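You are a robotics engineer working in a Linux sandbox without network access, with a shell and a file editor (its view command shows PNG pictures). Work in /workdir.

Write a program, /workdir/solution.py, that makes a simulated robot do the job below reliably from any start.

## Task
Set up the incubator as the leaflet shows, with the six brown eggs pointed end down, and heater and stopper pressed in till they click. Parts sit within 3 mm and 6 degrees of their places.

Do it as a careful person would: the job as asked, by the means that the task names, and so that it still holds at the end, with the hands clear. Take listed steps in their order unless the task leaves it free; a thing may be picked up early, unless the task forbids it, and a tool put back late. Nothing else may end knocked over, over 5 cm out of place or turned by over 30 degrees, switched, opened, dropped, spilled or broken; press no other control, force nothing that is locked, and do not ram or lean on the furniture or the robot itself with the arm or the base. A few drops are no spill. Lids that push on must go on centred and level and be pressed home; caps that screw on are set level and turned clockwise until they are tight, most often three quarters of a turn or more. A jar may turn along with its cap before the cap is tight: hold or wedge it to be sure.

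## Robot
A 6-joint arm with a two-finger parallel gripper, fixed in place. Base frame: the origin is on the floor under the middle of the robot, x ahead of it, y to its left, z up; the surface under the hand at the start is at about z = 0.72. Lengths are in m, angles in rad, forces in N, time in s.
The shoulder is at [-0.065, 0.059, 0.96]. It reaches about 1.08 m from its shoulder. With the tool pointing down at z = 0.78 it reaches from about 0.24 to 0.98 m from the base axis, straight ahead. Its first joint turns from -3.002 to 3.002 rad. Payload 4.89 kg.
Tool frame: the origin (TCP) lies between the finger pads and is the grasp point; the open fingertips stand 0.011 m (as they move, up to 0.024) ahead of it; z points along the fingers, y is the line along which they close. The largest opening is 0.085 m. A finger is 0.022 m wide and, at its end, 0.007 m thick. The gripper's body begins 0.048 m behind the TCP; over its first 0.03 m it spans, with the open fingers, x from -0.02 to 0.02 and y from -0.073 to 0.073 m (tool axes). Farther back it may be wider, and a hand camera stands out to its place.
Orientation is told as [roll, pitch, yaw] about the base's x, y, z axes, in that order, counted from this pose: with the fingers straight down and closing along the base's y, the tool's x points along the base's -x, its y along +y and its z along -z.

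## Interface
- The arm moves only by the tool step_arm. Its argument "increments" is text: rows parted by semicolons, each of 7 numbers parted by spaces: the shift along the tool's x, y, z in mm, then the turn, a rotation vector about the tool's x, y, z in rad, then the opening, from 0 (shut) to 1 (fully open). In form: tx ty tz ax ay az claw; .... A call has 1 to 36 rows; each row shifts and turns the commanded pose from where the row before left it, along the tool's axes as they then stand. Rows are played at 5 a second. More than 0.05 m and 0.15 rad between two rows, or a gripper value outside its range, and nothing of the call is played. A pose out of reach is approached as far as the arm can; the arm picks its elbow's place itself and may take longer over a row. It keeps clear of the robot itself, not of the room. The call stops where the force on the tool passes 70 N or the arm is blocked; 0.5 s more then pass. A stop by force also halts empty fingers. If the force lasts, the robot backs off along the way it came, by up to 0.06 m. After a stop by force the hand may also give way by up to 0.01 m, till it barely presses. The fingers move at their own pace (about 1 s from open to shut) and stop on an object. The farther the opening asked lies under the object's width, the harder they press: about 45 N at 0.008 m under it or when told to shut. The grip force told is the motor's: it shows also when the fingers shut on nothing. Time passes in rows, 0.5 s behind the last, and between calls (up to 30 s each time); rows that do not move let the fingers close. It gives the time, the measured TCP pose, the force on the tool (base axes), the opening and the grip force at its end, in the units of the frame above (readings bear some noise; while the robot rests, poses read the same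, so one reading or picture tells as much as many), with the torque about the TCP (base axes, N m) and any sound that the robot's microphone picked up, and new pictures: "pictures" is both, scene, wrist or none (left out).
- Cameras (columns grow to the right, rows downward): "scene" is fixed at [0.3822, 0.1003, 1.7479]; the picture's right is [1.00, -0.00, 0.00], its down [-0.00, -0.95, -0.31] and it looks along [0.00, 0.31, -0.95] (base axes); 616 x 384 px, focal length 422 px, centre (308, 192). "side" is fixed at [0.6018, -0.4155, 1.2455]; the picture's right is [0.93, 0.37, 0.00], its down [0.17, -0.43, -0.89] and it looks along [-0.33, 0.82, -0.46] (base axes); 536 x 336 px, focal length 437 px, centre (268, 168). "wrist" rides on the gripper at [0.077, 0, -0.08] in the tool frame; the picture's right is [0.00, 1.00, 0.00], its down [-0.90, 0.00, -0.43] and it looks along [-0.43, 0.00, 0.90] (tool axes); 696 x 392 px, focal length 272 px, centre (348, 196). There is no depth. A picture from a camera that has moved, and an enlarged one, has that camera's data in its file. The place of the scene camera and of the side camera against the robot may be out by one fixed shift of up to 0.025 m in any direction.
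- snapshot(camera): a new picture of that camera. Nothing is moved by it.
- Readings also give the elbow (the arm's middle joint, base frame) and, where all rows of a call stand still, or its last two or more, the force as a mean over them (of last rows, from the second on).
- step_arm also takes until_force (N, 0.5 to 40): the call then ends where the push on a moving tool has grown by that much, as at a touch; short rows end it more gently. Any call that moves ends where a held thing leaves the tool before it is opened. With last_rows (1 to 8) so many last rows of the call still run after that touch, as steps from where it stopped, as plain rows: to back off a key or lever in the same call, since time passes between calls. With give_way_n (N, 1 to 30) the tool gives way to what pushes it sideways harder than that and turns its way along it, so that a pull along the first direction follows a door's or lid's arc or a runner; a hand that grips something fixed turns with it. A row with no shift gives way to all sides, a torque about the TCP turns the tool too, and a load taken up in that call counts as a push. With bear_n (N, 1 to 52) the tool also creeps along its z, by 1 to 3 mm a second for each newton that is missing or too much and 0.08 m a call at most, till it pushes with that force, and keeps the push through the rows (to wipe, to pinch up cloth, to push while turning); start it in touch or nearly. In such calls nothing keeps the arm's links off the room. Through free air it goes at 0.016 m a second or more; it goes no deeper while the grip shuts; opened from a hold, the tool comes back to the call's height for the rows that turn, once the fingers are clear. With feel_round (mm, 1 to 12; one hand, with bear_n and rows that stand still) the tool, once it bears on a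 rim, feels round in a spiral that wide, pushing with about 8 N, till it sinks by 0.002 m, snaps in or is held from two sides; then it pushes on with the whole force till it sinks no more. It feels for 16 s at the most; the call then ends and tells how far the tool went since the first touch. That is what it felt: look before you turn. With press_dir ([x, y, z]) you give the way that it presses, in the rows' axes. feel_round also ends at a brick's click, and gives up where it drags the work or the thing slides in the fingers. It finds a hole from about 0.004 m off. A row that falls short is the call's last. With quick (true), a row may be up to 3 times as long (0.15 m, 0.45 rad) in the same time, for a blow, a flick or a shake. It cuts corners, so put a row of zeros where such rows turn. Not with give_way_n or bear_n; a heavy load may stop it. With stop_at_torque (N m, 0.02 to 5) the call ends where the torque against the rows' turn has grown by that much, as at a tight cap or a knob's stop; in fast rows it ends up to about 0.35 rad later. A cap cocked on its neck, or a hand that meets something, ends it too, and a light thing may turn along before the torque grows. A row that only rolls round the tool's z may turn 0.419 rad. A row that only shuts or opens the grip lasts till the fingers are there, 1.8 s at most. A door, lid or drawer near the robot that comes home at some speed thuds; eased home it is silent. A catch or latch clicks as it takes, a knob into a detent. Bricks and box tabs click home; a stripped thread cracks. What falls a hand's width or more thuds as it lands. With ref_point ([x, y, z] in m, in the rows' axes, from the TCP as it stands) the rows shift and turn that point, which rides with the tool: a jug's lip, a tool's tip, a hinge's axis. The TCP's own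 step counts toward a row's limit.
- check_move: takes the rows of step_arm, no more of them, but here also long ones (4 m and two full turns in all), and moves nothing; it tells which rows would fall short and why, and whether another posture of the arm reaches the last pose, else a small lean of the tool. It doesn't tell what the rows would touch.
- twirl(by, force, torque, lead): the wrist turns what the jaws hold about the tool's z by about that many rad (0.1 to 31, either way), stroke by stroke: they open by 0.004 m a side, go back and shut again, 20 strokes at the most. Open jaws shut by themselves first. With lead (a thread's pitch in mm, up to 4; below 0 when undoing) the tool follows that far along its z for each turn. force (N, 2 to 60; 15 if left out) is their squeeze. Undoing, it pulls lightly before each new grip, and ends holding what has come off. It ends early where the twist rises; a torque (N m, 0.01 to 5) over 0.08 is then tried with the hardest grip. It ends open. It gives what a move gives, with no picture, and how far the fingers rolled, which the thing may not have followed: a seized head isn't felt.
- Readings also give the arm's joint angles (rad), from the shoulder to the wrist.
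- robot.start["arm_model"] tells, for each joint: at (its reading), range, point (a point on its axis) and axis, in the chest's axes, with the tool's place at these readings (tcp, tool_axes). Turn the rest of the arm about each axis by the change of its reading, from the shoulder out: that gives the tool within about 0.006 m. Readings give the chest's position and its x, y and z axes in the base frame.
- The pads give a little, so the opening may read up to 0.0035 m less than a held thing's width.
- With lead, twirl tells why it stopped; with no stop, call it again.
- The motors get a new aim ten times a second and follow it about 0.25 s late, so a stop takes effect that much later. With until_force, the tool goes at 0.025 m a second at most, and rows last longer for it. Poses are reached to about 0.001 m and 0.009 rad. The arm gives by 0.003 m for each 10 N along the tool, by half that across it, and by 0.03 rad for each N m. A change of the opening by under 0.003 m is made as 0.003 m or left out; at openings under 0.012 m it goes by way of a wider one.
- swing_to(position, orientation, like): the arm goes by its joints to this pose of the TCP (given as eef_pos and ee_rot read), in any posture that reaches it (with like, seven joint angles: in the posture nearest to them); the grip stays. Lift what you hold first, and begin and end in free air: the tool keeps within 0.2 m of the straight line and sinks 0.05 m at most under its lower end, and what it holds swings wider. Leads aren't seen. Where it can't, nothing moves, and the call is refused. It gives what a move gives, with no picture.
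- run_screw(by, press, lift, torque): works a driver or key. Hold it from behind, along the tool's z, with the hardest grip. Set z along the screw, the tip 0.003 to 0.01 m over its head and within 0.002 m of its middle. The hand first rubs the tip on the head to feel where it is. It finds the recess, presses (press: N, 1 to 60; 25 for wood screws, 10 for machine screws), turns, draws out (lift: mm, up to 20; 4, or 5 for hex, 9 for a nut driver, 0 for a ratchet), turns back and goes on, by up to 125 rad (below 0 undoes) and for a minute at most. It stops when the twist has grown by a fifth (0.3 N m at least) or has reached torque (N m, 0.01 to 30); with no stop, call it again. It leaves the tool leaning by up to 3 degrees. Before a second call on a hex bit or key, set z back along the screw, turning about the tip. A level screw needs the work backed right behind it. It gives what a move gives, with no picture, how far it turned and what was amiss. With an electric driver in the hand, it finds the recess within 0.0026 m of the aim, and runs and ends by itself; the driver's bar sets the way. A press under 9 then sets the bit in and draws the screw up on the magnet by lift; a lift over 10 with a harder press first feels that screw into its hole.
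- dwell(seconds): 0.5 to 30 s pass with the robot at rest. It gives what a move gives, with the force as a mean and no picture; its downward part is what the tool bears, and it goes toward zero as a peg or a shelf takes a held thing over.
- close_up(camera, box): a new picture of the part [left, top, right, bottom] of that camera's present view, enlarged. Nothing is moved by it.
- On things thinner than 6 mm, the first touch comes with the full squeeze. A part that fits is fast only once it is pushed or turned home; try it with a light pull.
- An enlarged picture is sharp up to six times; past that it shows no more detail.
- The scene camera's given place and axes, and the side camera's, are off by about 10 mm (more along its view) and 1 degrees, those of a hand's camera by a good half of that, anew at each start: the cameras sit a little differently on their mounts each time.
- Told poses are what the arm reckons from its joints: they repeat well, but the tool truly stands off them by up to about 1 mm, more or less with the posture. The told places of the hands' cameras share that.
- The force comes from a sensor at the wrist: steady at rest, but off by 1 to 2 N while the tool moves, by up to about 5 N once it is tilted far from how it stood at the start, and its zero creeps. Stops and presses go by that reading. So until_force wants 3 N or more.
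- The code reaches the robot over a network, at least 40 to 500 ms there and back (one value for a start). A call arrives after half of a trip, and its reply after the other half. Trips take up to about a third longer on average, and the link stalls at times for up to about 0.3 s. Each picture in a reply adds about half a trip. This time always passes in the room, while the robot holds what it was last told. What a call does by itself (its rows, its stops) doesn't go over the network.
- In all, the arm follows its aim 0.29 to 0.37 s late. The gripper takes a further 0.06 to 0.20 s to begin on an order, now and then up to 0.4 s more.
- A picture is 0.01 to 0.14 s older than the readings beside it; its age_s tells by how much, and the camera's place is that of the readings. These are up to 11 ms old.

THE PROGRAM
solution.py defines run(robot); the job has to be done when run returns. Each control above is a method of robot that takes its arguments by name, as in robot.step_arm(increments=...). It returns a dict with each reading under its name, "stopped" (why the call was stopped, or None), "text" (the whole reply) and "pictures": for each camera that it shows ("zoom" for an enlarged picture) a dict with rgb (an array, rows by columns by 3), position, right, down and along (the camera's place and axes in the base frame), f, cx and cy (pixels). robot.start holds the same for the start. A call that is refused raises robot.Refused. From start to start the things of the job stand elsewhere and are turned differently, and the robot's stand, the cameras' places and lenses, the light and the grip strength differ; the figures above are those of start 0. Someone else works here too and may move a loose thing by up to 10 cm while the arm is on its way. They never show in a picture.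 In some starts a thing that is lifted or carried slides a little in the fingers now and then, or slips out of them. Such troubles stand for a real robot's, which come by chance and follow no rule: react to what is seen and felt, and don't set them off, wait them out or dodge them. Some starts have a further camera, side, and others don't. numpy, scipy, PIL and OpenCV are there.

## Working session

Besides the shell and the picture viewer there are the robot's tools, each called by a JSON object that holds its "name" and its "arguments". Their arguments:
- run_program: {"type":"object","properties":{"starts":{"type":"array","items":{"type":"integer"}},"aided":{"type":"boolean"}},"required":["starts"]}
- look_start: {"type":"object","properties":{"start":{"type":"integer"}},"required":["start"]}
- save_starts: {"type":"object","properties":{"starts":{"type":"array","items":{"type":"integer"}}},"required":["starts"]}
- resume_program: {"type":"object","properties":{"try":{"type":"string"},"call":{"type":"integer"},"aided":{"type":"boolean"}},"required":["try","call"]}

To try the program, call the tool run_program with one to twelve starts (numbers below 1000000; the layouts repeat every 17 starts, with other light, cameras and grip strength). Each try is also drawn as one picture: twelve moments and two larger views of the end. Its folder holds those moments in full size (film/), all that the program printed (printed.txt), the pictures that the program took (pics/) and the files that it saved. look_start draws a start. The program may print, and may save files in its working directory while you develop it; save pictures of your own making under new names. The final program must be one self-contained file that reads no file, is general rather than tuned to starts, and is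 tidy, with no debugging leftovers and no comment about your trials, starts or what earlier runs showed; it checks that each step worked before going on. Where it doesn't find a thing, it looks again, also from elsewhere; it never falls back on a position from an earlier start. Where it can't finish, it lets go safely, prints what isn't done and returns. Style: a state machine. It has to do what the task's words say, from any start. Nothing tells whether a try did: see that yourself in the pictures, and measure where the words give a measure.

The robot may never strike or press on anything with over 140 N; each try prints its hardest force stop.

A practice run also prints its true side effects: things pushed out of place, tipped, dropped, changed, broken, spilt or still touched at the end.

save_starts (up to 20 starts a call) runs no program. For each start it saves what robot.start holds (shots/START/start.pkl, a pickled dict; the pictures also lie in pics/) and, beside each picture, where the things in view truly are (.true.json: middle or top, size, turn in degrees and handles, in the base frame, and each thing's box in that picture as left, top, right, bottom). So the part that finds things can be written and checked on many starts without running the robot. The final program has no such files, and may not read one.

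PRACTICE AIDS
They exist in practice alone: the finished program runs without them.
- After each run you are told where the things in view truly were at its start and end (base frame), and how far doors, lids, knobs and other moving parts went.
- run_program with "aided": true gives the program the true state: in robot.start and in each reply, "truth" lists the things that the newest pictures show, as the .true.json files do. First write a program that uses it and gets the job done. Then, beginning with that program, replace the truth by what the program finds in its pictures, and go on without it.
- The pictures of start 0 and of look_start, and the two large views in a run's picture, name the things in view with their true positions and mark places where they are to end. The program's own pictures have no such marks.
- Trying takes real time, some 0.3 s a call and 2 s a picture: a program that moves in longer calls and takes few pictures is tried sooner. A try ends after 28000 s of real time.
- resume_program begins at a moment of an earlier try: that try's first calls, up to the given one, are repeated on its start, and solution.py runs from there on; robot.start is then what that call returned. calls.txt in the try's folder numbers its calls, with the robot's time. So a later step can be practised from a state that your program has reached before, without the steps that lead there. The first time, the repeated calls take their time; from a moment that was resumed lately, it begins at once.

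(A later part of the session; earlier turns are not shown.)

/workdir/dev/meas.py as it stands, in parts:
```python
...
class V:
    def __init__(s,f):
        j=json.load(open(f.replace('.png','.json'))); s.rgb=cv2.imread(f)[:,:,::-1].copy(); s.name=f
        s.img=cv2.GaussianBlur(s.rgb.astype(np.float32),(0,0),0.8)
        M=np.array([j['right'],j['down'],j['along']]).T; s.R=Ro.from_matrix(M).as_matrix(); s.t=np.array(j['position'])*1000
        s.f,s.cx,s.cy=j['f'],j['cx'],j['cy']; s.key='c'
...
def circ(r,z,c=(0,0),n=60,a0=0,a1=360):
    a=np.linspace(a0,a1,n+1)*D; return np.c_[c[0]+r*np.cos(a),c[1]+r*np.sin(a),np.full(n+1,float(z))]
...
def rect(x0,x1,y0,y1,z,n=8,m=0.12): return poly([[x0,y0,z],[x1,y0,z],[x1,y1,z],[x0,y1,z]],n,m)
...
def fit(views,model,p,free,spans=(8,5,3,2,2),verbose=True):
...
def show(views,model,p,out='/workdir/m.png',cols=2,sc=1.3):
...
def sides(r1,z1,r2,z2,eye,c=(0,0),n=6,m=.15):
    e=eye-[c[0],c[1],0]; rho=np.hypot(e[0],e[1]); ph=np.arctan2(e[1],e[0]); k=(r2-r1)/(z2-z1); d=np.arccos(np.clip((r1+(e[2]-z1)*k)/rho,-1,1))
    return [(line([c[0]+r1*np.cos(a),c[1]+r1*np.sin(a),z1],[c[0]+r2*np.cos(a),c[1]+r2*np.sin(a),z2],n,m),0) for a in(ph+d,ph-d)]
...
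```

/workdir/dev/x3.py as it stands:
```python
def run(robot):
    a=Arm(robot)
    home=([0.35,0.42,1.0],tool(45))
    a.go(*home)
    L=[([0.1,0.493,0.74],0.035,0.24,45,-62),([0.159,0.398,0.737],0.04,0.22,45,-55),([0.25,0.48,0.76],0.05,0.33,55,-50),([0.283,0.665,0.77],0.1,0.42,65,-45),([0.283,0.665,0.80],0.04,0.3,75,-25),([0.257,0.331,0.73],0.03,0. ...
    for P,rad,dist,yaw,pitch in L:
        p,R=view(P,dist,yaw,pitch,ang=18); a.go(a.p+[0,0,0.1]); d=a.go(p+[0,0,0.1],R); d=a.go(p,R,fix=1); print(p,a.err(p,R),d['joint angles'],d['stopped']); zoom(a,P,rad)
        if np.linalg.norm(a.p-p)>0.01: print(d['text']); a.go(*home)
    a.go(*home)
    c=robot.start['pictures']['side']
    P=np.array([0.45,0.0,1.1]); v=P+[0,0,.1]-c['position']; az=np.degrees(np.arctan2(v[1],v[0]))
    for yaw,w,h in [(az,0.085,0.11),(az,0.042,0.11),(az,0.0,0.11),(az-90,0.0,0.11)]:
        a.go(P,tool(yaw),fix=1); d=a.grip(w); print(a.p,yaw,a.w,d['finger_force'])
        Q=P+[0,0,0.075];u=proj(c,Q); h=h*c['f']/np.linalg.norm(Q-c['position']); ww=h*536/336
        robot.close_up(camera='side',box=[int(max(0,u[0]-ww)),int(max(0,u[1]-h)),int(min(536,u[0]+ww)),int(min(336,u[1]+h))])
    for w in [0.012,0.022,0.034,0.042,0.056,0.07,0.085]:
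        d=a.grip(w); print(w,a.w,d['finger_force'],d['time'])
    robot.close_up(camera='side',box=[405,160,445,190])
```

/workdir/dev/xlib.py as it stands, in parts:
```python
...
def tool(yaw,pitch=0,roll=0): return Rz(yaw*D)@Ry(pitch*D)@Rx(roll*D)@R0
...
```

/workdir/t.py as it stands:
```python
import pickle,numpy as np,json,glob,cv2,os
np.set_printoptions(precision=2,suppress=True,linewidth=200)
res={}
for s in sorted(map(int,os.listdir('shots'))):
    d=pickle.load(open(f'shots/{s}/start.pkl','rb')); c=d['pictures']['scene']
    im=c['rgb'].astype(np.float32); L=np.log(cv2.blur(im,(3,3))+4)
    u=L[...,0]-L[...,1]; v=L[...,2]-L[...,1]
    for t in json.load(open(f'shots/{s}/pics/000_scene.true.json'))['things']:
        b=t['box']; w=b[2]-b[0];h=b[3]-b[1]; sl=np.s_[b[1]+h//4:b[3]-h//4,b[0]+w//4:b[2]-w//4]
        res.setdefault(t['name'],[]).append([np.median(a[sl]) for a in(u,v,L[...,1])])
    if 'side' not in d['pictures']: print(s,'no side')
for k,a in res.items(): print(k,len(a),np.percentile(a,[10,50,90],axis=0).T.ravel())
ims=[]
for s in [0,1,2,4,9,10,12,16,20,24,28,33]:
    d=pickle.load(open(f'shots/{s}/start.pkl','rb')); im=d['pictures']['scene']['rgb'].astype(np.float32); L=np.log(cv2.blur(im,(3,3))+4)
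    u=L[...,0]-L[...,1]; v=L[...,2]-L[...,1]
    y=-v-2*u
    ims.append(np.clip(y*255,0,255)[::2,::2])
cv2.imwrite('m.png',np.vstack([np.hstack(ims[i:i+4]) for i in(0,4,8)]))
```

View /workdir/m.png

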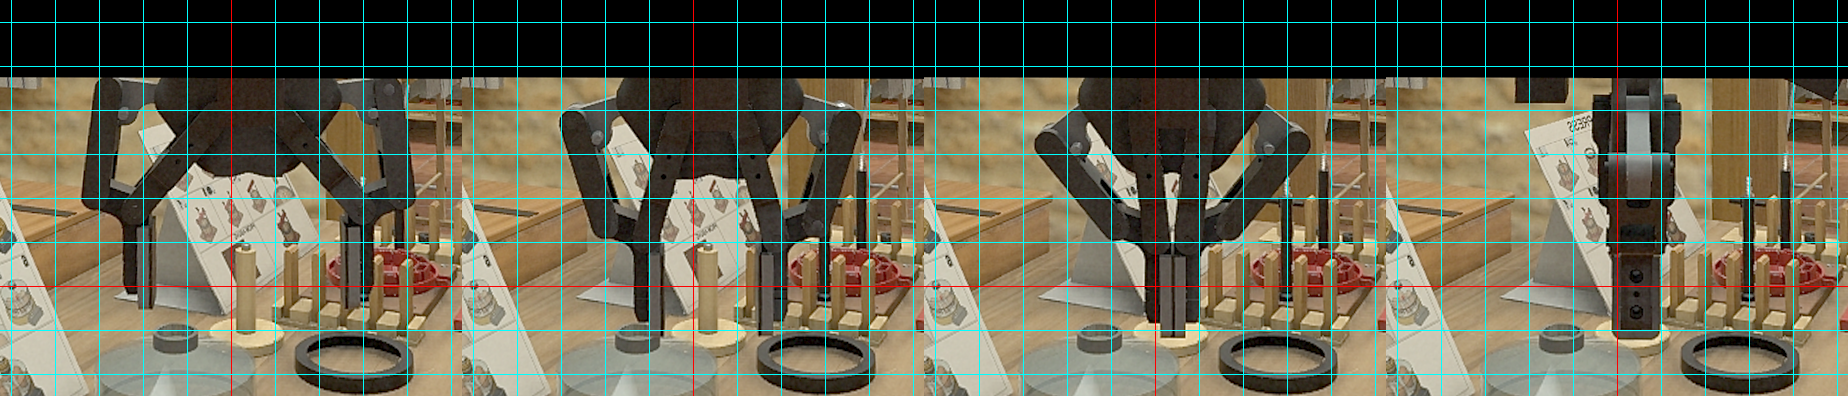

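```bash
cd /workdir; sed -i "s/        b=t\['box'\];/        if 'box' not in t: continue\n        b=t['box'];/" t.py; python3 t.py
```

```text
incubator base 43 [ 0.15  0.18  0.21 -0.8  -0.73 -0.67  5.04  5.14  5.28]
blue water pot 81 [-0.3  -0.24 -0.2   0.21  0.26  0.29  4.56  4.67  4.85]
stem thermometer 42 [ 0.09  0.14  0.18 -0.39 -0.35 -0.28  4.69  4.9   5.18]
brown egg 257 [ 0.26  0.3   0.33 -0.58 -0.52 -0.49  4.82  4.92  5.08]
clear dome 43 [-0.06 -0.03 -0.   -0.17 -0.13 -0.08  4.91  5.01  5.13]
white egg carrier 43 [-0.05 -0.02  0.01 -0.14 -0.11 -0.08  5.1   5.17  5.34]
black drive shaft 40 [ 0.07  0.14  0.19 -0.57 -0.43 -0.31  3.92  4.16  4.45]
yellow heater 42 [ 0.13  0.19  0.24 -1.11 -0.88 -0.76  5.13  5.25  5.42]
blue filler stopper 41 [-0.35 -0.27 -0.21  0.24  0.27  0.34  4.8   4.97  5.12]
incubator parts board 20 [ 0.07  0.14  0.16 -0.43 -0.41 -0.33  5.08  5.18  5.33]
wooden egg stand 18 [ 0.11  0.12  0.19 -0.47 -0.43 -0.38  4.9   4.99  5.1 ]
iron hoop 3 [ 0.19  0.2   0.21 -0.44 -0.41 -0.38  4.69  4.91  4.92]
oak stave 2 [ 0.29  0.29  0.3  -0.54 -0.54 -0.54  4.49  4.5   4.51][ WARN:0@0.245] global loadsave.cpp:1063 imwrite_ Unsupported depth image for selected encoder is fallbacked to CV_8U.
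```

View /workdir/m.png

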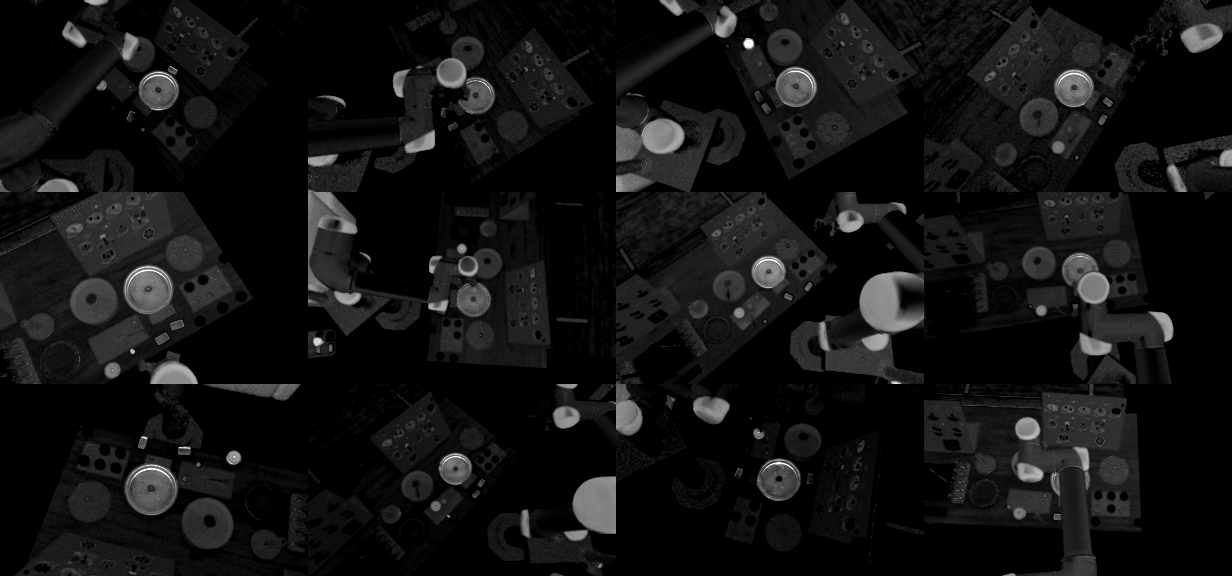

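```bash
mkdir -p /workdir/src; cd /workdir/src; cat > 1_geometry.py <<'E'
"""Set up the egg incubator as its leaflet shows.

Order of work: two water pots, drive shaft, egg carrier, six eggs, dome, heater,
thermometer, filler stopper.  Each part is found by colour and outline, measured by
fitting its edges in close-ups of the hand camera, set into its seat with guarded
moves and then looked at again.

Lengths are in mm, angles in degrees and forces in N.  A pose is a 4 x 4 matrix.
"""
from collections import Counter
from dataclasses import dataclass, field
from enum import Enum, auto
from functools import lru_cache
from typing import Callable

import cv2
import numpy as np
from numpy.linalg import inv, norm
from scipy.spatial.transform import Rotation


# --------------------------------------------------------------------------- geometry

UP = np.array([0.0, 0.0, 1.0])


def sin(degrees):
    return np.sin(np.radians(degrees))


def cos(degrees):
    return np.cos(np.radians(degrees))


def wrap(degrees, period=360.0):
    return (degrees + period / 2) % period - period / 2


def bearing(vector):
    return np.degrees(np.arctan2(vector[1], vector[0]))


def unit(vectors):
    return vectors / (norm(vectors, axis=-1, keepdims=True) + 1e-12)


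def pose(position=(0, 0, 0), rotation=np.eye(3)):
    matrix = np.eye(4)
    matrix[:3, :3], matrix[:3, 3] = rotation, position
    return matrix


def shift(x=0.0, y=0.0, z=0.0):
    return pose((x, y, z))


def turn(x=0.0, y=0.0, z=0.0):
    """The pose turned by this rotation vector."""
    return pose(rotation=cv2.Rodrigues(np.radians([float(x), y, z]))[0])


def turn_vector(matrix):
    return Rotation.from_matrix(matrix[:3, :3]).as_rotvec(degrees=True)


def swing(start, end):
    """The shortest turn that takes one direction into another."""
    axis = np.cross(start, end)
    angle = np.degrees(np.arctan2(norm(axis), np.dot(start, end)))
    return turn(*(unit(axis) * angle if norm(axis) > 1e-9 else (angle, 0, 0)))


def apply(matrix, points):
    return np.asarray(points, float) @ matrix[:3, :3].T + matrix[:3, 3]


def place(matrix):
    return matrix[:3, 3]


def yaw(matrix):
    """The heading of a pose once its z axis is swung upright."""
    return bearing((swing(matrix[:3, 2], UP) @ matrix)[:3, 0])


def angle_between(a, b):
    return np.degrees(np.arccos(np.clip(np.dot(unit(a), unit(b)), -1, 1)))


def tilt(matrix):
    return angle_between(matrix[:3, 2], UP)


def circle(radius, z, centre=(0, 0), count=32, span=(0, 360)):
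    angles = np.linspace(*span, count, endpoint=span != (0, 360))
    return np.c_[centre[0] + radius * cos(angles), centre[1] + radius * sin(angles), np.full(count, z)]


def segment(start, end, count=6, trim=0.15):
    return np.array(start) + np.linspace(trim, 1 - trim, count)[:, None] * (np.array(end) - start)


def polygon(corners, count=6, trim=0.15):
    return [segment(a, b, count, trim) for a, b in zip(corners, np.roll(corners, -1, axis=0))]


def rectangle(half_x, half_y, z, centre=(0, 0)):
    return np.array([(centre[0] + i * half_x, centre[1] + j * half_y, z)
                     for i, j in ((-1, -1), (1, -1), (1, 1), (-1, 1))], float)


def hexagon(across_flats, z):
    return circle(across_flats / 2 / cos(30), z, count=6, span=(30, 330))


def ring(outer, low, high, inner=0.0, centre=(0, 0), rounding=0.0):
    """A tube or, without an inner radius, a cylinder along z."""
    return (*centre, inner or -outer - 1e3, outer, low, high, rounding)


def block(xs, ys, zs):
    return [sum(span) / 2 for span in (xs, ys, zs)] + [abs(span[1] - span[0]) / 2 for span in (xs, ys, zs)]


class Solid:
    """A body made of rings and blocks, for clearance, occlusion and silhouettes."""

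    def __init__(self, rings=(), blocks=()):
        self.rings = np.array(rings, float).reshape(-1, 7)
        self.blocks = np.array(blocks, float).reshape(-1, 6)
        self.hulls = [self._ring_hull(*row) for row in self.rings]
        self.hulls += [np.vstack([rectangle(a, b, z + side * c, (x, y)) for side in (-1, 1)])
                       for x, y, z, a, b, c in self.blocks]
        self.corners = np.vstack(self.hulls)
        self.middle = (self.corners.min(0) + self.corners.max(0)) / 2
        self.radius = norm(self.corners - self.middle, axis=1).max()

    @staticmethod
    def _ring_hull(x, y, _inner, outer, low, high, rounding):
        arcs = (0, 30, 60, 85) if rounding else (0,)
        return np.vstack([circle(outer + rounding * cos(arc), end + side * rounding * sin(arc), (x, y), 20)
                          for end, side in ((low, -1), (high, 1)) for arc in arcs])

    def distance(self, points):
        """Signed distance of points, given in the body's frame."""
        best = np.full(len(points), np.inf)
        if len(self.rings):
            x, y, inner, outer, low, high, rounding = self.rings.T
            rho = np.hypot(points[:, :1] - x, points[:, 1:2] - y)
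            across = np.maximum(inner - rho, rho - outer)
            along = np.maximum(low - points[:, 2:], points[:, 2:] - high)
            outside = np.hypot(np.maximum(across, 0), np.maximum(along, 0))
            best = (outside + np.minimum(np.maximum(across, along), 0) - rounding).min(1)
        if len(self.blocks):
            x, y, z = (np.abs(points[:, k:k + 1] - self.blocks[:, k]) - self.blocks[:, k + 3] for k in range(3))
            outside = np.sqrt(np.maximum(x, 0) ** 2 + np.maximum(y, 0) ** 2 + np.maximum(z, 0) ** 2)
            best = np.minimum(best, (outside + np.minimum(np.maximum(np.maximum(x, y), z), 0)).min(1))
        return best
E
cat > 3_hand.py <<'E'


# ------------------------------------------------------------------------ arm and hand

DOWN = turn(y=180)          # the tool's axes with the fingers straight down, at zero yaw
FULL_OPENING = 85.0
PAD_HALF_WIDTH = 11.0
FINGER_LINK = 57.15


def tip_length(opening):
    """How far the fingertips stand ahead of the TCP; the fingers move on an arc."""
    return FINGER_LINK * np.sqrt(1 - (opening / 2 / FINGER_LINK - sin(5.5)) ** 2) - 32.6


def finger_blocks(opening):
    half, tip = opening / 2, tip_length(opening)
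    elbow = 63 + 0.13 * opening
    slabs = [(11, half, half + 7, tip - 7, tip), (11, half, half + 13.5, tip - 39, tip - 7),
             (14, half, half + 22, tip - 45, tip - 39), (15, half, half + 32, tip - 55, tip - 45),
             (18, half, (half + 32 + elbow) / 2 + 3, tip - 72, tip - 55), (18, 0, elbow, -100, tip - 72)]
    return [block((-x, x), (side * near, side * far), (back, front))
            for x, near, far, back, front in slabs for side in (-1, 1)]


@lru_cache(maxsize=None)
def gripper(opening):
    """The hand as the camera on it sees it, for an opening in whole mm."""
    return Solid(blocks=finger_blocks(opening) + [block((-20, 20), (-35, 35), (-100, -48))])


@lru_cache(maxsize=None)
def gripper_skin(opening):
    """Points on the fingers, the body and the camera, in the tool's frame."""
    points = [circle(42, z, count=16) for z in range(-240, -80, 20)]
    camera = block((45, 100), (-25, 25), (-115, -72))
    for x, y, z, a, b, c in [*gripper(opening).blocks, camera]:
        pitch = 5.6 if z > -20 else 13
        axes = [np.linspace(-half, half, int(np.ceil(2 * half / pitch)) + 1) for half in (a, b, c)]
        grid = np.stack(np.meshgrid(*axes), -1).reshape(-1, 3)
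        points.append(grid[(np.abs(grid) > np.array([a, b, c]) - 1e-6).sum(1) >= (1 if z > -20 else 2)] + (x, y, z))
    return np.vstack(points)


class Arm:
    """Closed-form postures of the arm, from the model that the robot tells."""

    def __init__(self, start):
        model = start["arm_model"]
        points = 1000 * (np.array(model["point"]) + start["chest position"])
        tcp = 1000 * (np.array(model["tcp"]) + start["chest position"])
        left, roll = unit(np.array(model["axis"][1])), unit(np.array(model["axis"][6]))
        wrist = points[6] + roll * np.dot(points[5] - points[6], roll)

        def in_plane(vector):
            return norm(vector - left * np.dot(vector, left))

        self.shoulder = points[0]
        self.stretch = in_plane(points[3] - points[1]) + in_plane(points[4] - points[3])
        self.wrist_link = in_plane(wrist - points[4])
        self.wrist_offset = np.dot(wrist - points[4], left)
        self.side = np.dot(wrist - self.shoulder, left)
        self.tool_length = norm(tcp - wrist)

    def heading(self, point):
        """The first joint's angle that brings the wrist to this point."""
        ray = (point - self.shoulder)[:2]
        return bearing(ray) - np.degrees(np.arcsin(min(1.0, self.side / norm(ray))))

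    def posture(self, tool):
        """The wrist's joints, and the strain of the posture: 0 is easy, over 1 not to be had."""
        wrist = place(tool) - self.tool_length * tool[:3, 2]
        heading = self.heading(wrist)
        left = np.array([-sin(heading), cos(heading), 0])
        link = unit(np.cross(tool[:3, 2], left))
        joint = wrist - self.wrist_link * link
        span = norm(joint - self.side * left - self.shoulder)
        roll = np.degrees(np.arctan2(np.dot(link, tool[:3, 1]), -np.dot(link, tool[:3, 0])))
        strain = max(0.0, (span - self.stretch + 40) / 37, (260 - span) / 70, (abs(roll) - 110) / 45,
                     (abs(angle_between(tool[:3, 2], left) - 90) - 45) / 25)
        return np.array([wrist, joint, joint - self.wrist_offset * left]), strain

    def lean_and_twist(self, tool):
        """The tool's lean from upright and its yaw, counted so that the last joint stays in range."""
        lean = swing(-UP, tool[:3, 2])
        heading = self.heading(place(tool))
        return turn_vector(lean), heading + wrap(bearing((inv(lean) @ tool @ DOWN)[:3, 0]) - heading)

    def line(self, start, end, step, angle=7.5):
        """Poses along the straight way from start (left out) to end."""
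        (lean_0, twist_0), (lean_1, twist_1) = self.lean_and_twist(start), self.lean_and_twist(end)
        turning = np.hypot(norm(lean_1 - lean_0), twist_1 - twist_0) + 0.3 * norm(lean_1 - lean_0)
        count = int(max(1, np.ceil(norm(place(end) - place(start)) / step), np.ceil(turning / angle)))
        return [pose(place(start) + share * (place(end) - place(start)))
                @ turn(*(lean_0 + share * (lean_1 - lean_0))) @ turn(z=twist_0 + share * (twist_1 - twist_0)) @ DOWN
                for share in np.arange(1, count + 1) / count]


class Motion(Enum):
    ARRIVED = auto()
    TOUCHED = auto()
    SHORT = auto()
    LOST = auto()


class Hand:
    """Moves the tool to absolute poses and keeps its latest readings."""

    def __init__(self, robot):
        self.robot = robot
        self.arm = Arm(robot.start)
        self.clicks = 0
        self._read(robot.start)
        self.aim = self.pose.copy()
        self.asked = min(FULL_OPENING, self.opening)

    def _read(self, reply):
        rotation = Rotation.from_euler("xyz", reply["ee_rot"]).as_matrix()
        self.pose = pose(1000 * np.array(reply["eef_pos"]), rotation) @ DOWN
        self.opening = 1000 * reply["gripper_width"]
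        self.squeeze = reply["finger_force"]
        self.force = np.array(reply["force"])
        self.clicks += "click" in reply["text"]

    def _rows(self, poses):
        rows = []
        for before, after in zip([self.aim, *poses], poses):
            step = inv(before) @ after
            numbers = [*place(step), *np.radians(turn_vector(step)), self.asked / FULL_OPENING]
            rows.append(" ".join(f"{number:.5f}" for number in numbers))
        return "; ".join(rows)

    def follow(self, poses, **options):
        """Play one row for each pose."""
        for first in range(0, len(poses), 36):
            batch = poses[first:first + 36]
            reply = self.robot.step_arm(increments=self._rows(batch), **options)
            self._read(reply)
            if reply["stopped"] or "out of reach" in reply["text"] or "bear_n" in options:
                self.aim = self.pose.copy()
                why = reply["stopped"] or ""
                if "force" in why or "blocked" in why:
                    return Motion.TOUCHED
                if why:
                    return Motion.LOST
                return Motion.ARRIVED if "bear_n" in options else Motion.SHORT
            self.aim = batch[-1].copy()
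            if norm(self.force) < 6:
                self._trim_aim()
        return Motion.ARRIVED

    def _trim_aim(self):
        """Keep the reckoned aim within the motors' resolution of the measured pose."""
        offset = np.clip(place(self.aim) - place(self.pose), -0.7, 0.7)
        angles = np.clip(turn_vector(self.aim @ inv(self.pose)), -0.33, 0.33)
        self.aim = pose(place(self.pose) + offset, (turn(*angles) @ self.pose)[:3, :3])

    def path(self, stops, step, angle=7.5):
        return [p for start, end in zip([self.aim, *stops], stops) for p in self.arm.line(start, end, step, angle)]

    def move(self, *stops, step=45.0, **options):
        return self.follow(self.path(stops, step), **options)

    def can_reach(self, *stops):
        poses = self.path(stops, 150, 30)[:36]
        try:
            return "every row is in reach" in self.robot.check_move(increments=self._rows(poses))["text"]
        except self.robot.Refused:
            return False

    def centre(self, goal, point=(0, 0, 0), tolerance=0.6):
        """Go to a nearby pose and take out what is left of the error at a point that rides with the tool."""
        motion = self.move(goal, step=10)
        for _ in range(2):
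            error = apply(goal, point) - apply(self.pose, point)
            if motion is not Motion.ARRIVED or norm(error[:2]) < tolerance:
                break
            motion = self.follow([pose(0.8 * error) @ self.aim])
        return motion

    def grip(self, opening):
        self.asked = float(np.clip(opening, 0, FULL_OPENING))
        return self.follow([self.aim] * 3)
E
cat > 4_vision.py <<'E'


# ---------------------------------------------------------------------------- pictures

class View:
    """One picture.  Its camera stands at frame @ mount; hand is the gripper as a Thing, if it shows."""

    def __init__(self, picture, frame, mount=np.eye(4), hand=None):
        self.rgb = np.asarray(picture["rgb"], np.float32)
        self.smooth = cv2.GaussianBlur(self.rgb, (0, 0), 0.9)
        self.size = np.array(self.rgb.shape[1::-1])
        self.focal = picture["f"]
        self.centre = np.array([picture["cx"], picture["cy"]]) - 0.5
        self.frame, self.camera, self.hand = frame, frame @ mount, hand

    @property
    def eye(self):
        return place(self.camera)

    def project(self, points):
        local = (points - self.eye) @ self.camera[:3, :3]
        return self.centre + self.focal * local[..., :2] / np.maximum(local[..., 2:], 1.0)

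    def scale(self, point):
        """Pixels for each mm at this point."""
        return self.focal / max(1.0, np.dot(point - self.eye, self.camera[:3, 2]))

    def shows(self, pixels, margin=2):
        return ((pixels > margin) & (pixels < self.size - 1 - margin)).all(-1)

    def sample(self, image, pixels):
        pixels = pixels.astype(np.float32)
        return cv2.remap(image, pixels[..., 0], pixels[..., 1], cv2.INTER_LINEAR, borderMode=cv2.BORDER_REPLICATE)


def told_frame(picture):
    axes = np.array([picture["right"], picture["down"], picture["along"]]).T
    return pose(1000 * np.array(picture["position"]), Rotation.from_matrix(axes).as_matrix())


class Eye:
    """The camera on the hand.  Its mount is counted from the TCP, along the camera's told axes."""

    def __init__(self, robot, hand):
        self.robot, self.hand = robot, hand
        self.lens = robot.start["pictures"]["wrist"]
        told = told_frame(self.lens)
        self.axes = pose(rotation=(inv(hand.pose) @ told)[:3, :3])
        self.mount = pose((place(told) - place(hand.pose)) @ told[:3, :3])

    @property
    def on_tool(self):
        return self.axes @ self.mount

    def view(self, picture):
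        frame = pose(place(self.hand.pose), told_frame(picture)[:3, :3])
        return View(picture, frame, self.mount, (gripper(round(self.hand.opening)), self.hand.pose))

    def snapshot(self):
        return self.view(self.robot.snapshot(camera="wrist")["pictures"]["wrist"])

    def close_up(self, points):
        """An enlarged picture that just holds these points."""
        size = np.array(np.shape(self.lens["rgb"])[1::-1])
        local = apply(inv(self.hand.pose @ self.on_tool), points)
        pixels = np.clip(size / 2 + self.lens["f"] * local[:, :2] / np.maximum(local[:, 2:], 1.0), 0, size)
        half = size / 2 * np.clip((np.ptp(pixels, axis=0) / size).max(), 1 / 6, 0.99)
        middle = np.clip((pixels.min(0) + pixels.max(0)) / 2, half, size - half)
        box = [int(value) for value in (*(middle - half), *(middle + half))]
        return self.view(self.robot.close_up(camera="wrist", box=box)["pictures"]["zoom"])

    def looking_at(self, point, distance, heading, slant=0.0, lean=0.0):
        """The tool's pose, leaning forward by lean, from which the camera sees a point slant from the vertical."""
        rotation = turn(z=heading) @ turn(y=-lean) @ DOWN
        ray = np.array([sin(slant) * cos(heading), sin(slant) * sin(heading), -cos(slant)])
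        return pose(point - distance * ray - apply(rotation, place(self.on_tool))) @ rotation


# ------------------------------------------------------------------------ edge fitting

def in_sight(points, eye, own, others):
    """Which points the eye sees past their own body and other bodies, each a (solid, pose) pair."""
    rays = unit(eye - points)
    clear = np.ones(len(points), bool)
    for (solid, at), margin in [(body, -0.4) for body in own] + [(body, 1.0) for body in others]:
        start, way = apply(inv(at), points), rays @ at[:3, :3]
        along = np.maximum(((solid.middle - start) * way).sum(1), 0)
        near = np.flatnonzero(clear & (norm(start + along[:, None] * way - solid.middle, axis=1) < solid.radius + 2))
        run = np.maximum(along[near] - solid.radius - 2, 1.5)
        for _ in range(24):
            if not len(near):
                break
            distance = solid.distance(start[near] + run[:, None] * way[near])
            clear[near[distance < margin]] = False
            run = run + np.maximum(distance, 1.5)
            alive = (distance >= margin) & (run < along[near] + solid.radius)
            near, run = near[alive], run[alive]
    return clear


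class Trace:
    """A part's visible edge points in one view, and the edges of the picture that go with them."""

    def __init__(self, part, at, view, others):
        self.view = view
        curves = part.edges(apply(inv(at), view.eye))
        points = np.vstack([curve for curve, _ in curves])
        tangents = np.vstack([np.gradient(curve, axis=0) for curve, _ in curves])
        senses = np.vstack([np.broadcast_to(sense, curve.shape) for curve, sense in curves])
        world = apply(at, points)
        keep = view.shows(view.project(world))
        own = [(part.solid, at)] if part.hides_itself else []
        keep[keep] = in_sight(world[keep], view.eye, own, [*others, *([view.hand] if view.hand else [])])
        self.share_seen = keep.mean()
        self.points, self.tangents, self.senses = points[keep], tangents[keep], senses[keep]
        self.scale = view.scale(apply(at, part.solid.middle))

    def strengths(self, at, span):
        """The strength of fitting edges along each point's normal, up to span pixels either way."""
        self.pixels = self.view.project(apply(at, self.points))
        along = unit(self.view.project(apply(at, self.points + 0.01 * self.tangents)) - self.pixels)
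        self.normals = np.c_[along[:, 1], -along[:, 0]]
        offsets = np.arange(-span - 2, span + 3)
        colours = self.view.sample(self.view.smooth, self.pixels[:, None] + offsets[:, None] * self.normals[:, None])
        change = colours[:, 2:] - colours[:, :-2]
        strength = norm(change, axis=2) / (colours[:, 1:-1].mean(2) + 40)
        return np.where((change * self.senses[:, None]).sum(2) < 0, 0, strength), offsets[1:-1]

    def slide(self, at, reach):
        """The shift in pixels, of up to reach mm, that lays the whole outline best on edges."""
        span = int(np.ceil(reach * self.scale))
        strength, offsets = self.strengths(at, int(1.42 * span) + 1)
        strength = cv2.blur(np.sqrt(np.clip(strength - 0.02, 0, 0.2)).astype(np.float32), (3, 1))
        steps = np.linspace(-span, span, min(2 * span + 1, 41))
        shifts = np.stack(np.meshgrid(steps, steps), -1).reshape(-1, 2)
        columns = np.rint(self.normals @ shifts.T - offsets[0]).astype(int)
        score = np.take_along_axis(strength, columns, 1).mean(0)
        return shifts[np.argmax(score * (1 - 0.1 * (shifts ** 2).sum(1) / span ** 2))]

    def match(self, at, reach, slide=np.zeros(2)):
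        """Pair each point with the most likely edge within reach mm."""
        spread = max(1.5, reach * self.scale)
        strength, offsets = self.strengths(at, int(np.ceil(spread + norm(slide))))
        before, middle, after = strength[:, :-2], strength[:, 1:-1], strength[:, 2:]
        miss = (offsets[1:-1] - (self.normals @ slide)[:, None]) / spread
        peaks = (middle >= after) & (middle > before) & (middle > 0.03) & (np.abs(miss) <= 1.3)
        score = peaks * np.sqrt(middle) * np.exp(-miss ** 2)
        rows, best = np.arange(len(score)), score.argmax(1)
        a, b, c = before[rows, best], middle[rows, best], after[rows, best]
        offset = offsets[1:-1][best] + np.clip(0.5 * (a - c) / np.minimum(a - 2 * b + c, -1e-9), -0.5, 0.5)
        self.targets = self.pixels + offset[:, None] * self.normals
        self.weights = peaks[rows, best] * np.minimum(1, b / 0.1)

    def misses(self, world):
        """How far the points lie off their edges, in mm, and the gradient of that."""
        view, axes = self.view, self.view.camera[:3, :3]
        local = (world - view.eye) @ axes
        miss = ((view.project(world) - self.targets) * self.normals).sum(1)
        slope = np.c_[self.normals, -(self.normals * local[:, :2]).sum(1) / local[:, 2]] * view.focal / local[:, 2:]
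        return miss / self.scale, slope @ axes.T / self.scale


@dataclass
class Fit:
    """A measured pose, the share of the part's visible edges that bear it out, and the share that was visible."""
    at: np.ndarray
    support: float = 0.0
    seen: float = 0.0
    mount: np.ndarray = None


def fit_edges(part, guess, views, leeway, reach=4.0, others=(), mount=None):
    """Refine a part's pose on the edges in some views.

    leeway says how far the guess may be out: (across, in height, in tilt, in yaw).  With
    mount, the mount of the hand's camera is refined along with it.  Each view is also let
    shift a little, as the arm stands slightly off its told poses.
    """
    across, height, lean, twist = leeway
    spreads = np.r_[across, across, height, np.radians([lean, lean, twist]), [0.25] * 3 * len(views)]
    if mount is not None:
        spreads = np.r_[spreads, [10.0] * 3, np.radians([2.0] * 3)]
    state, at = np.zeros(len(spreads)), guess
    pivot = apply(guess, part.solid.middle)
    for stage, window in enumerate((max(1.0, 0.35 * reach), max(1.0, 0.2 * reach), 0.8, 0.5, 0.4)):
        drifts = state[6:6 + 3 * len(views)].reshape(-1, 3)
        if stage in (0, 1, 3):
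            traces = [Trace(part, at, view, others) for view in views]
        live = [(k, trace) for k, trace in enumerate(traces) if len(trace.points) >= 8]
        if not live:
            return Fit(guess)
        for k, trace in live:
            drifted = pose(drifts[k]) @ at
            trace.match(drifted, window, trace.slide(drifted, reach) if stage == 0 else np.zeros(2))
        for softness in ((8, 3, 1, 0.5) if stage == 0 else (0.6, 0.3, 0.3)):
            normal, gradient = np.diag(spreads ** -2.0), state / spreads ** 2
            for k, trace in live:
                world = apply(at, trace.points)
                miss, slope = trace.misses(world + state[6 + 3 * k:9 + 3 * k])
                rows = np.zeros((len(world), len(state)))
                rows[:, :3] = rows[:, 6 + 3 * k:9 + 3 * k] = slope
                rows[:, 3:6] = np.cross(world - pivot - state[:3], slope)
                if mount is not None:
                    axes = trace.view.camera[:3, :3]
                    rows[:, -6:] = -np.c_[slope @ axes, np.cross(world - trace.view.eye, slope) @ axes]
                soft = max(softness * window, 0.5 / trace.scale)
                weight = trace.weights / (1 + (miss / soft) ** 2) / (0.2 ** 2 + trace.scale ** -2 / 2)
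                normal += rows.T @ (rows * weight[:, None])
                gradient += rows.T @ (miss * weight)
            state = state - np.linalg.solve(normal, gradient)
            at = pose(pivot + state[:3]) @ turn(*np.degrees(state[3:6])) @ pose(-pivot) @ guess
            if mount is not None:
                refined = mount @ pose(state[-6:-3]) @ turn(*np.degrees(state[-3:]))
                for view in views:
                    view.camera = view.frame @ refined
    hits = []
    for k, trace in live:
        miss, _ = trace.misses(apply(at, trace.points) + state[6 + 3 * k:9 + 3 * k])
        hits.append((trace.weights > 0) & (np.abs(miss) < max(0.35, 0.8 / trace.scale)))
    return Fit(at, np.concatenate(hits).mean(), np.mean([trace.share_seen for trace in traces]),
               None if mount is None else refined)
E
cd ..; cat > t.py <<'E'
import sys; sys.path.insert(0,'dev')
from meas import *
import pickle
p0=pickle.load(open('p0.pkl','rb')); cal={k:p0[k] for k in 'cx cy cz ca cb cc'.split()}
A=lambda n:V(f'runs/004_start0/pics/{n:03d}_zoom.png'); B=lambda n:V(f'runs/007_start0/pics/{n:03d}_zoom.png')
def board(p,eye):
    return [(c,1) for c in rect(-110,110,-55,55,6)]+[(circ(p['r1'],p['z1'],(p['x1'],p['y1']),24),0),(circ(p['r2'],p['z2'],(p['x2'],p['y2']),24),0),(circ(p['h2'],p['z2'],(p['x2'],p['y2']),12),-1)]
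vs=[A(4),A(24),A(41),B(21),V('runs/004_start0/pics/022_wrist.png')]
p=dict(cal,ox=169.3,oy=519.6,oz=720.3,ow=-45,r1=14,z1=28,x1=85,y1=28,r2=12,z2=46,x2=20,y2=15,h2=3.5)
p=fit(vs,board,p,'ox oy ow r1 z1 x1 y1 r2 x2 y2',spans=(25,15,10,6,4)); p=fit(vs,board,p,'ox oy ow r1 z1 x1 y1 r2 x2 y2 z2 h2',spans=(6,4,2))
show(vs[:4],board,p,out='o.png',cols=4,sc=.65); ims=[cv2.imread('o.png')]
def pot(p,eye): return [(c,1) for c in rect(-p['a'],p['a'],-p['b'],p['b'],21,m=.2)]+[(c,-1) for c in rect(-p['a']+p['t'],p['a']-p['t'],-p['b']+p['t'],p['b']-p['t'],21,m=.2)]
q=fit([A(52),B(42)],pot,dict(cal,ox=256.3,oy=330.6,oz=720,ow=159,a=17,b=28,t=2),'ox oy ow oz a b t',spans=(8,5,3,2))
def box(p,eye): return [(c,0) for c in [line([-p['a'],-p['b'],p['h']],[p['a'],-p['b'],p['h']]),line([-p['a'],-p['b'],p['h']],[-p['a'],-102,p['h']]),line([p['a'],-p['b'],p['h']],[p['a'],-102,p['h']])]]
q=fit([A(9),A(14),A(19),A(24)],box,dict(p0,a=52,b=140,h=40),'a b h',spans=(8,5,3,2))
def th(p,eye): return sides(17,61,17,71,eye)+sides(p['s'],6,p['s'],57,eye,n=14)+[(near(17,p['z0'],eye),0),(near(17,72,eye),0)]
q=dict(cal,ox=158.3-36*np.sin(11*D),oy=397.6+36*np.cos(11*D),oz=737.3,ow=11,s=3,z0=60); q['or']=90
q=fit([A(48)],th,q,'ox oy ow s z0',spans=(4,3,2))
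show([A(52),B(42)],pot,fit([A(52),B(42)],pot,dict(cal,ox=256.3,oy=330.6,oz=720,ow=159,a=17,b=28,t=2),'ox oy ow oz a b t',verbose=False),out='o.png',cols=2,sc=.65); a=cv2.imread('o.png')
show([A(48),A(24)],th,q,out='o.png',cols=2,sc=.65); ims.append(np.hstack([a,cv2.imread('o.png')]))
cv2.imwrite('m.png',np.vstack(ims))
E
python3 t.py
```

```text
med 0.50 ox=168.19(0.05) oy=520.34(0.07) ow=-45.19(0.07) r1=15.04(0.02) z1=30.17(0.12) x1=85.30(0.04) y1=28.37(0.06) r2=8.37(0.07) x2=16.47(0.09) y2=13.43(0.13)
med 0.31 ox=168.21(0.07) oy=520.39(0.10) ow=-45.21(0.08) r1=15.05(0.02) z1=30.04(0.20) x1=85.32(0.05) y1=28.34(0.07) r2=8.30(0.06) x2=15.75(0.15) y2=12.62(0.15) z2=43.84(0.25) h2=4.34(0.09)
med 0.29 ox=256.08(0.02) oy=330.57(0.03) ow=158.25(0.11) oz=720.50(0.03) a=16.93(0.03) b=27.67(0.02) t=1.42(0.03)
med 0.16 a=54.76(0.06) b=139.74(0.07) h=37.37(0.17)
med 0.07 ox=150.85(0.05) oy=433.50(0.07) ow=11.29(0.06) s=3.03(0.02) z0=60.00(13.33)
```

View /workdir/m.png

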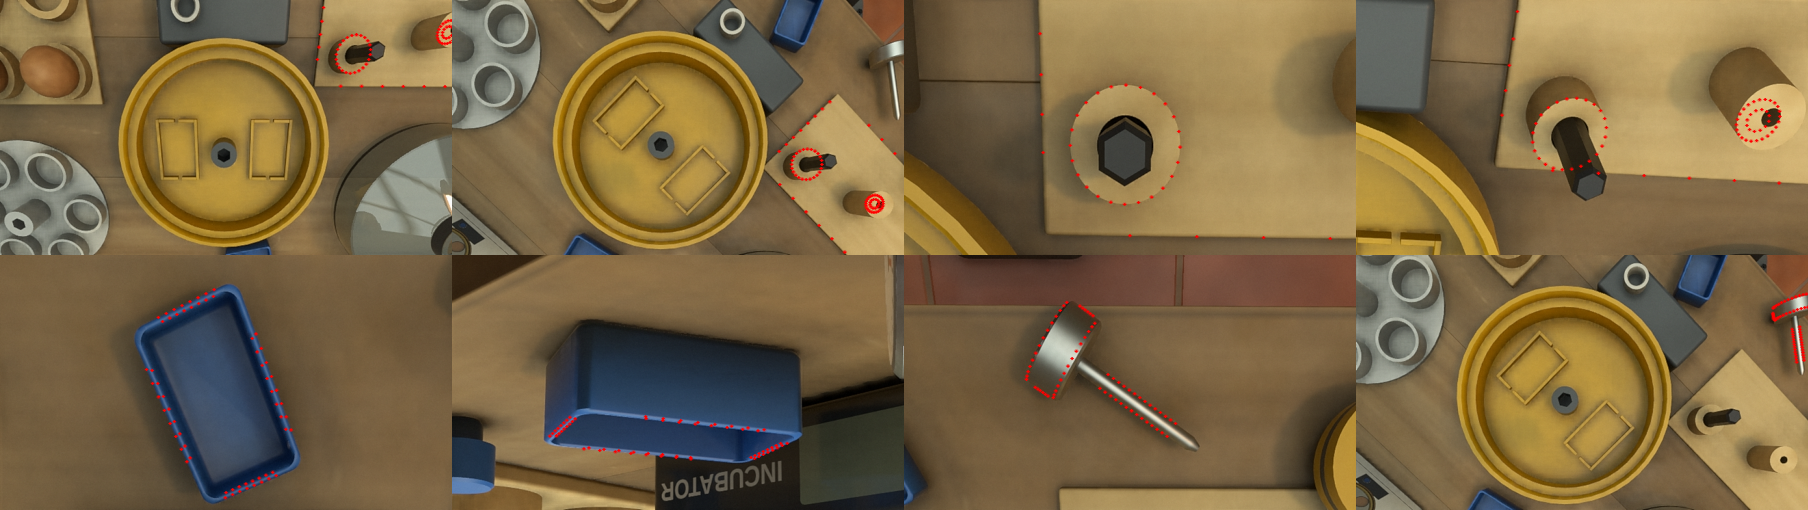

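```bash
cd /workdir; cat > t.py <<'E'
import sys; sys.path.insert(0,'dev')
from meas import *
import pickle
p0=pickle.load(open('p0.pkl','rb')); cal={k:p0[k] for k in 'cx cy cz ca cb cc'.split()}
A=lambda n:V(f'runs/004_start0/pics/{n:03d}_zoom.png'); B=lambda n:V(f'runs/007_start0/pics/{n:03d}_zoom.png')
def board(p,eye):
    return [(circ(p['r2'],p['z2'],(p['x2'],p['y2']),24),1),(circ(p['h2'],p['z2'],(p['x2'],p['y2']),12),-1)]
vs=[A(24),B(21),V('runs/004_start0/pics/022_wrist.png')]
p=dict(cal,ox=168.6,oy=520,oz=720.3,ow=-45.1,r2=13,z2=46,x2=12,y2=12,h2=3.5)
p=fit(vs,board,p,'r2 x2 y2 z2 h2',spans=(12,8,6,4,2))
E
python3 t.py
cd src; cat > 2_parts.py <<'E'


# --------------------------------------------------------------------------- the parts

LIGHTER, DARKER, ANY = 1.0, -1.0, 0.0     # how the inside of an edge differs from its outside
BLUER, YELLOWER = np.array([-1.0, 0.0, 1.0]), np.array([1.0, 0.6, -1.6])


@dataclass
class Grip:
    """Where the fingers take a part: across its z axis, with no fingertip below floor."""
    width: float
    floor: float
    squeeze: float = 6.0
    sides: tuple = ()           # headings of the tool round the axis; none given means any
    leans: tuple = (0,)


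@dataclass(eq=False)
class Part:
    """The shape and look of a kind of thing, in its own frame."""
    name: str
    solid: Solid
    colour: str
    bulges: list                # (points of a convex piece, sense): its silhouette is an edge
    creases: list = ()          # (curve, sense): edges that show from above
    count: int = 1
    period: float = 0.0         # the turn about z that leaves it alike; 0 for a round part
    rests: tuple = (np.eye(4),)  # how it may stand or lie on the table
    grips: tuple = ()
    hides_itself: bool = True

    def edges(self, eye):
        curves = [(contour(points, eye), sense) for points, sense in self.bulges]
        return curves + [(curve, sense) for curve, sense in self.creases if eye[2] > curve[0, 2] + 10]


@dataclass(eq=False)
class Thing:
    """A part as it was last seen, and whether it has been put into its seat."""
    part: Part
    at: np.ndarray
    seated: bool = False

    @property
    def middle(self):
        return apply(self.at, self.part.solid.middle)

    @property
    def body(self):
        return self.part.solid, self.at


def contour(points, eye, count=64):
    """Evenly spread points on the silhouette of a convex point set, counter-clockwise as seen."""
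    local = (points - eye) @ swing(UP, unit(eye - points.mean(0)))[:3, :3]
    flat = (1000 * local[:, :2] / -local[:, 2:]).astype(np.float32)
    order = cv2.convexHull(flat, returnPoints=False).ravel()
    order = np.r_[order, order[0]]
    run = np.r_[0, np.cumsum(norm(np.diff(flat[order], axis=0), axis=1))]
    spots = (np.arange(count) + 0.5) / count * run[-1]
    return np.stack([np.interp(spots, run, points[order, k]) for k in range(3)], 1)


def lathe(*profile):
    return np.vstack([circle(radius, z, count=48) for radius, z in profile])


def rim(outer, inner, z, centre=(0, 0), count=24):
    """The two edges of a ring's bright top."""
    return [(circle(outer, z, centre, count), LIGHTER), (circle(inner, z, centre, count), DARKER)]


def sides(corners, sense, count=6):
    return [(line, sense) for line in polygon(corners, count)]


POT_SEATS = [(-48.0, 0.0), (48.0, 0.0)]
FILLER_NECK = (30.0, -122.0)
CUPS = [(60 * cos(angle), 60 * sin(angle)) for angle in range(0, 360, 60)]
STAND_RINGS = [(x, y) for x in (-66, 0, 66) for y in (-33, 33)]
SHAFT_POST, SPARE_POST = (85.0, 28.0), (10.0, 10.0)
ANY_LEAN = tuple(range(-75, 76, 15))
FLAT = turn(y=90)

BASE = Part(
    "base", colour="yellow", period=360,
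    solid=Solid([ring(100, 0, 12), ring(100, 0, 37, 86), ring(100, 0, 46, 96), ring(13, 0, 36, 6.5),
                 ring(11.1, 30, 48, 8.1, FILLER_NECK)],
                [block((-55, 55), (-140, -100), (0, 39))]),
    bulges=[],
    creases=[*rim(100, 95.9, 46, count=72), (circle(85.7, 37, count=72), DARKER), (circle(13, 36.2, count=24), ANY),
             *sides(hexagon(12.5, 36.2), DARKER, 3), *rim(11.1, 8.1, 48, FILLER_NECK),
             *[edge for seat in POT_SEATS for edge in sides(rectangle(20.55, 31.55, 18.3, seat), LIGHTER)],
             *[edge for seat in POT_SEATS for edge in sides(rectangle(18, 29, 18.3, seat), DARKER)]])

POT = Part(
    "water pot", colour="blue", count=2, period=180,
    solid=Solid(blocks=[block((-17, 17), (-28, 28), (0, 21))]),
    bulges=[(np.vstack([circle(3, z, corner[:2], 16) for corner in rectangle(14, 25, 0) for z in (0.5, 20.6)]), BLUER)],
    creases=sides(rectangle(15.4, 26.3, 21), DARKER),
    grips=(Grip(34, 8, 3, (90, 270)), Grip(56, 8, 3, (0, 180))))

SHAFT = Part(
    "drive shaft", colour="black", period=60,
    solid=Solid([ring(6, 0, 70)]),
    bulges=[(np.vstack([hexagon(9.1, 0), hexagon(12, 1.5), hexagon(12, 68.5), hexagon(9.1, 70)]), DARKER)],
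    creases=sides(hexagon(9.1, 70), LIGHTER, 4),
    grips=(Grip(12, 44, 7, tuple(range(30, 360, 60))),))

CARRIER = Part(
    "egg carrier", colour="white", period=60,
    solid=Solid([ring(83, 0, 4), ring(15, 0, 40, 6.5), *[ring(21.6, 0, 20, 18.5, cup) for cup in CUPS]]),
    bulges=[],
    creases=[(circle(83, 4, count=60), LIGHTER), (circle(15, 40, count=24), LIGHTER),
             *sides(hexagon(12.5, 40), DARKER, 3), *[edge for cup in CUPS for edge in rim(21.6, 18.5, 20, cup)]],
    grips=(Grip(30, 14, 8),))

EGG = Part(
    "egg", colour="brown", count=6,
    solid=Solid([ring(0, 22, 34, rounding=20.8)]), hides_itself=False,
    bulges=[(lathe(*[(20.8 * sin(t) * (1 - 0.1 * cos(t)), max(0, min(54.8, 27.4 - 27.9 * cos(t))))
                     for t in range(5, 180, 5)]), ANY)],
    rests=(np.eye(4), pose((0, 0, 16)) @ turn(y=81)),
    grips=(Grip(41.4, 18.5, 2.5, leans=ANY_LEAN),))

DOME = Part(
    "dome", colour="glass",
    solid=Solid([ring(93, 0, 63), ring(78, 0, 70), ring(55, 0, 77), ring(36, 0, 83), ring(26.2, 0, 100)]),
    hides_itself=False, bulges=[],
    creases=[(circle(93, 62.2, count=72), ANY), (circle(26.2, 100, count=40), ANY), (circle(21.5, 100, count=40), ANY)],
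    grips=(Grip(52.4, 87, 8),))

HEATER = Part(
    "heater", colour="yellow",
    solid=Solid([ring(28, 10, 32), ring(21, 0, 10)]),
    bulges=[(lathe((28, 10), (28, 32)), ANY)],
    creases=[(circle(28, 32, count=48), LIGHTER), (circle(5, 32, count=16), DARKER)],
    grips=(Grip(56, 12, 8),))

THERMOMETER = Part(
    "thermometer", colour="steel",
    solid=Solid([ring(17, 60, 72), ring(3, 0, 60)]),
    bulges=[(lathe((17, 60), (17, 72)), ANY), (lathe((1, 0), (3, 4), (3, 60)), ANY)],
    rests=(pose((0, 0, 17)) @ FLAT,),
    grips=(Grip(34, 55, 7, leans=ANY_LEAN),))

STOPPER = Part(
    "stopper", colour="blue",
    solid=Solid([ring(11, 8, 21), ring(8, 0, 8)]),
    bulges=[(lathe((11, 8), (11, 20), (10, 21)), BLUER)],
    creases=[(circle(10, 21, count=24), ANY)],
    grips=(Grip(22, 9.5, 8, leans=ANY_LEAN),))

BOARD = Part(
    "parts board", colour="pale", period=360,
    solid=Solid([ring(15, 0, 30, 7.5, SHAFT_POST), ring(12, 0, 46, 3.5, SPARE_POST)],
                [block((-110, 110), (-55, 55), (0, 6))]),
    bulges=[],
    creases=[*sides(rectangle(110, 55, 6), LIGHTER, 16), (circle(15, 30, SHAFT_POST, 20), ANY),
             *rim(12, 3.5, 46, SPARE_POST, 16)])

STAND = Part(
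    "egg stand", colour="pale", period=180,
    solid=Solid([ring(24, 0, 24, 18.5, centre) for centre in STAND_RINGS], [block((-95, 95), (-62.5, 62.5), (0, 8))]),
    bulges=[],
    creases=[*sides(rectangle(95, 62.5, 8), LIGHTER, 12),
             *[edge for centre in STAND_RINGS for edge in rim(24, 18.5, 24, centre, 20)]])
E
cat > ../dev/collect.py <<'E'


def run(robot):
    import pickle
    np.set_printoptions(precision=2,suppress=True,linewidth=200)
    hand=Hand(robot); eye=Eye(robot,hand); log=[]
    truth={}
    def note(t):
        for x in t: truth[(x['name'],tuple(x['centre']))]=x
    note(robot.start['truth'])
    b=[t for t in robot.start['truth'] if t['name']=='incubator base'][0]
    B=pose(np.array(b['centre'])*1000*[1,1,0]+[0,0,720])@turn(z=b['yaw'])@shift(y=20)
    def reach(T):
        for i in range(30):
            if hand.arm.posture(T)[1]<0.85: break
            d=unit((place(T)-hand.arm.shoulder)*[1,1,0]); T=pose(d*(-10 if norm(place(T)[:2])>600 else 10))@T
        return T
    def keep(tag,v):
        log.append(dict(tag=tag,rgb=v.rgb.astype(np.uint8),f=v.focal,cx=v.centre[0]+.5,cy=v.centre[1]+.5,frame=v.frame,hand=hand.pose,opening=hand.opening))
    y=yaw(B); views=[]
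    for h,s,l in [(90,12,0),(15,-8,-18),(90,38,22),(165,-8,-18)]:
        T=reach(eye.looking_at(apply(B,(0,-15,30)),290,y+h,s,l)); m=hand.move(T); print(m,place(T),place(hand.pose)-place(T),hand.arm.posture(T)[1])
        v=eye.close_up(apply(B,np.vstack([circle(112,46),circle(22,48,FILLER_NECK)]))); keep('cal',v); views.append(v)
    f=fit_edges(BASE,B,views,(20,5,.2,10),reach=12,mount=eye.mount); f=fit_edges(BASE,f.at,views,(20,5,.2,10),reach=2,mount=f.mount)
    print('cal',f.support,place(f.at)-place(B),yaw(f.at),tilt(f.at),place(inv(eye.mount)@f.mount),turn_vector(inv(eye.mount)@f.mount))
    m0=eye.mount; eye.mount=f.mount
    for x in (150,-40,-240,-440):
        T=reach(eye.looking_at(apply(B,(x,-50,0)),360,y)); m=hand.move(T); print(m,hand.arm.posture(T)[1],place(hand.pose)-place(T))
        r=robot.snapshot(camera='wrist'); note(r['truth']); keep('survey',eye.view(r['pictures']['wrist']))
    pickle.dump(dict(log=log,truth=list(truth.values()),mount=f.mount,mount0=m0,base=f.at,axes=eye.axes),open('data.pkl','wb'))
E
cd ..; cat src/[1-4]*.py dev/collect.py > solution.py; python3 -c "import solution"
```

```text
med 0.25 r2=13.05(0.03) x2=11.24(0.08) y2=10.56(0.05) z2=45.32(0.14) h2=3.62(0.05)
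```

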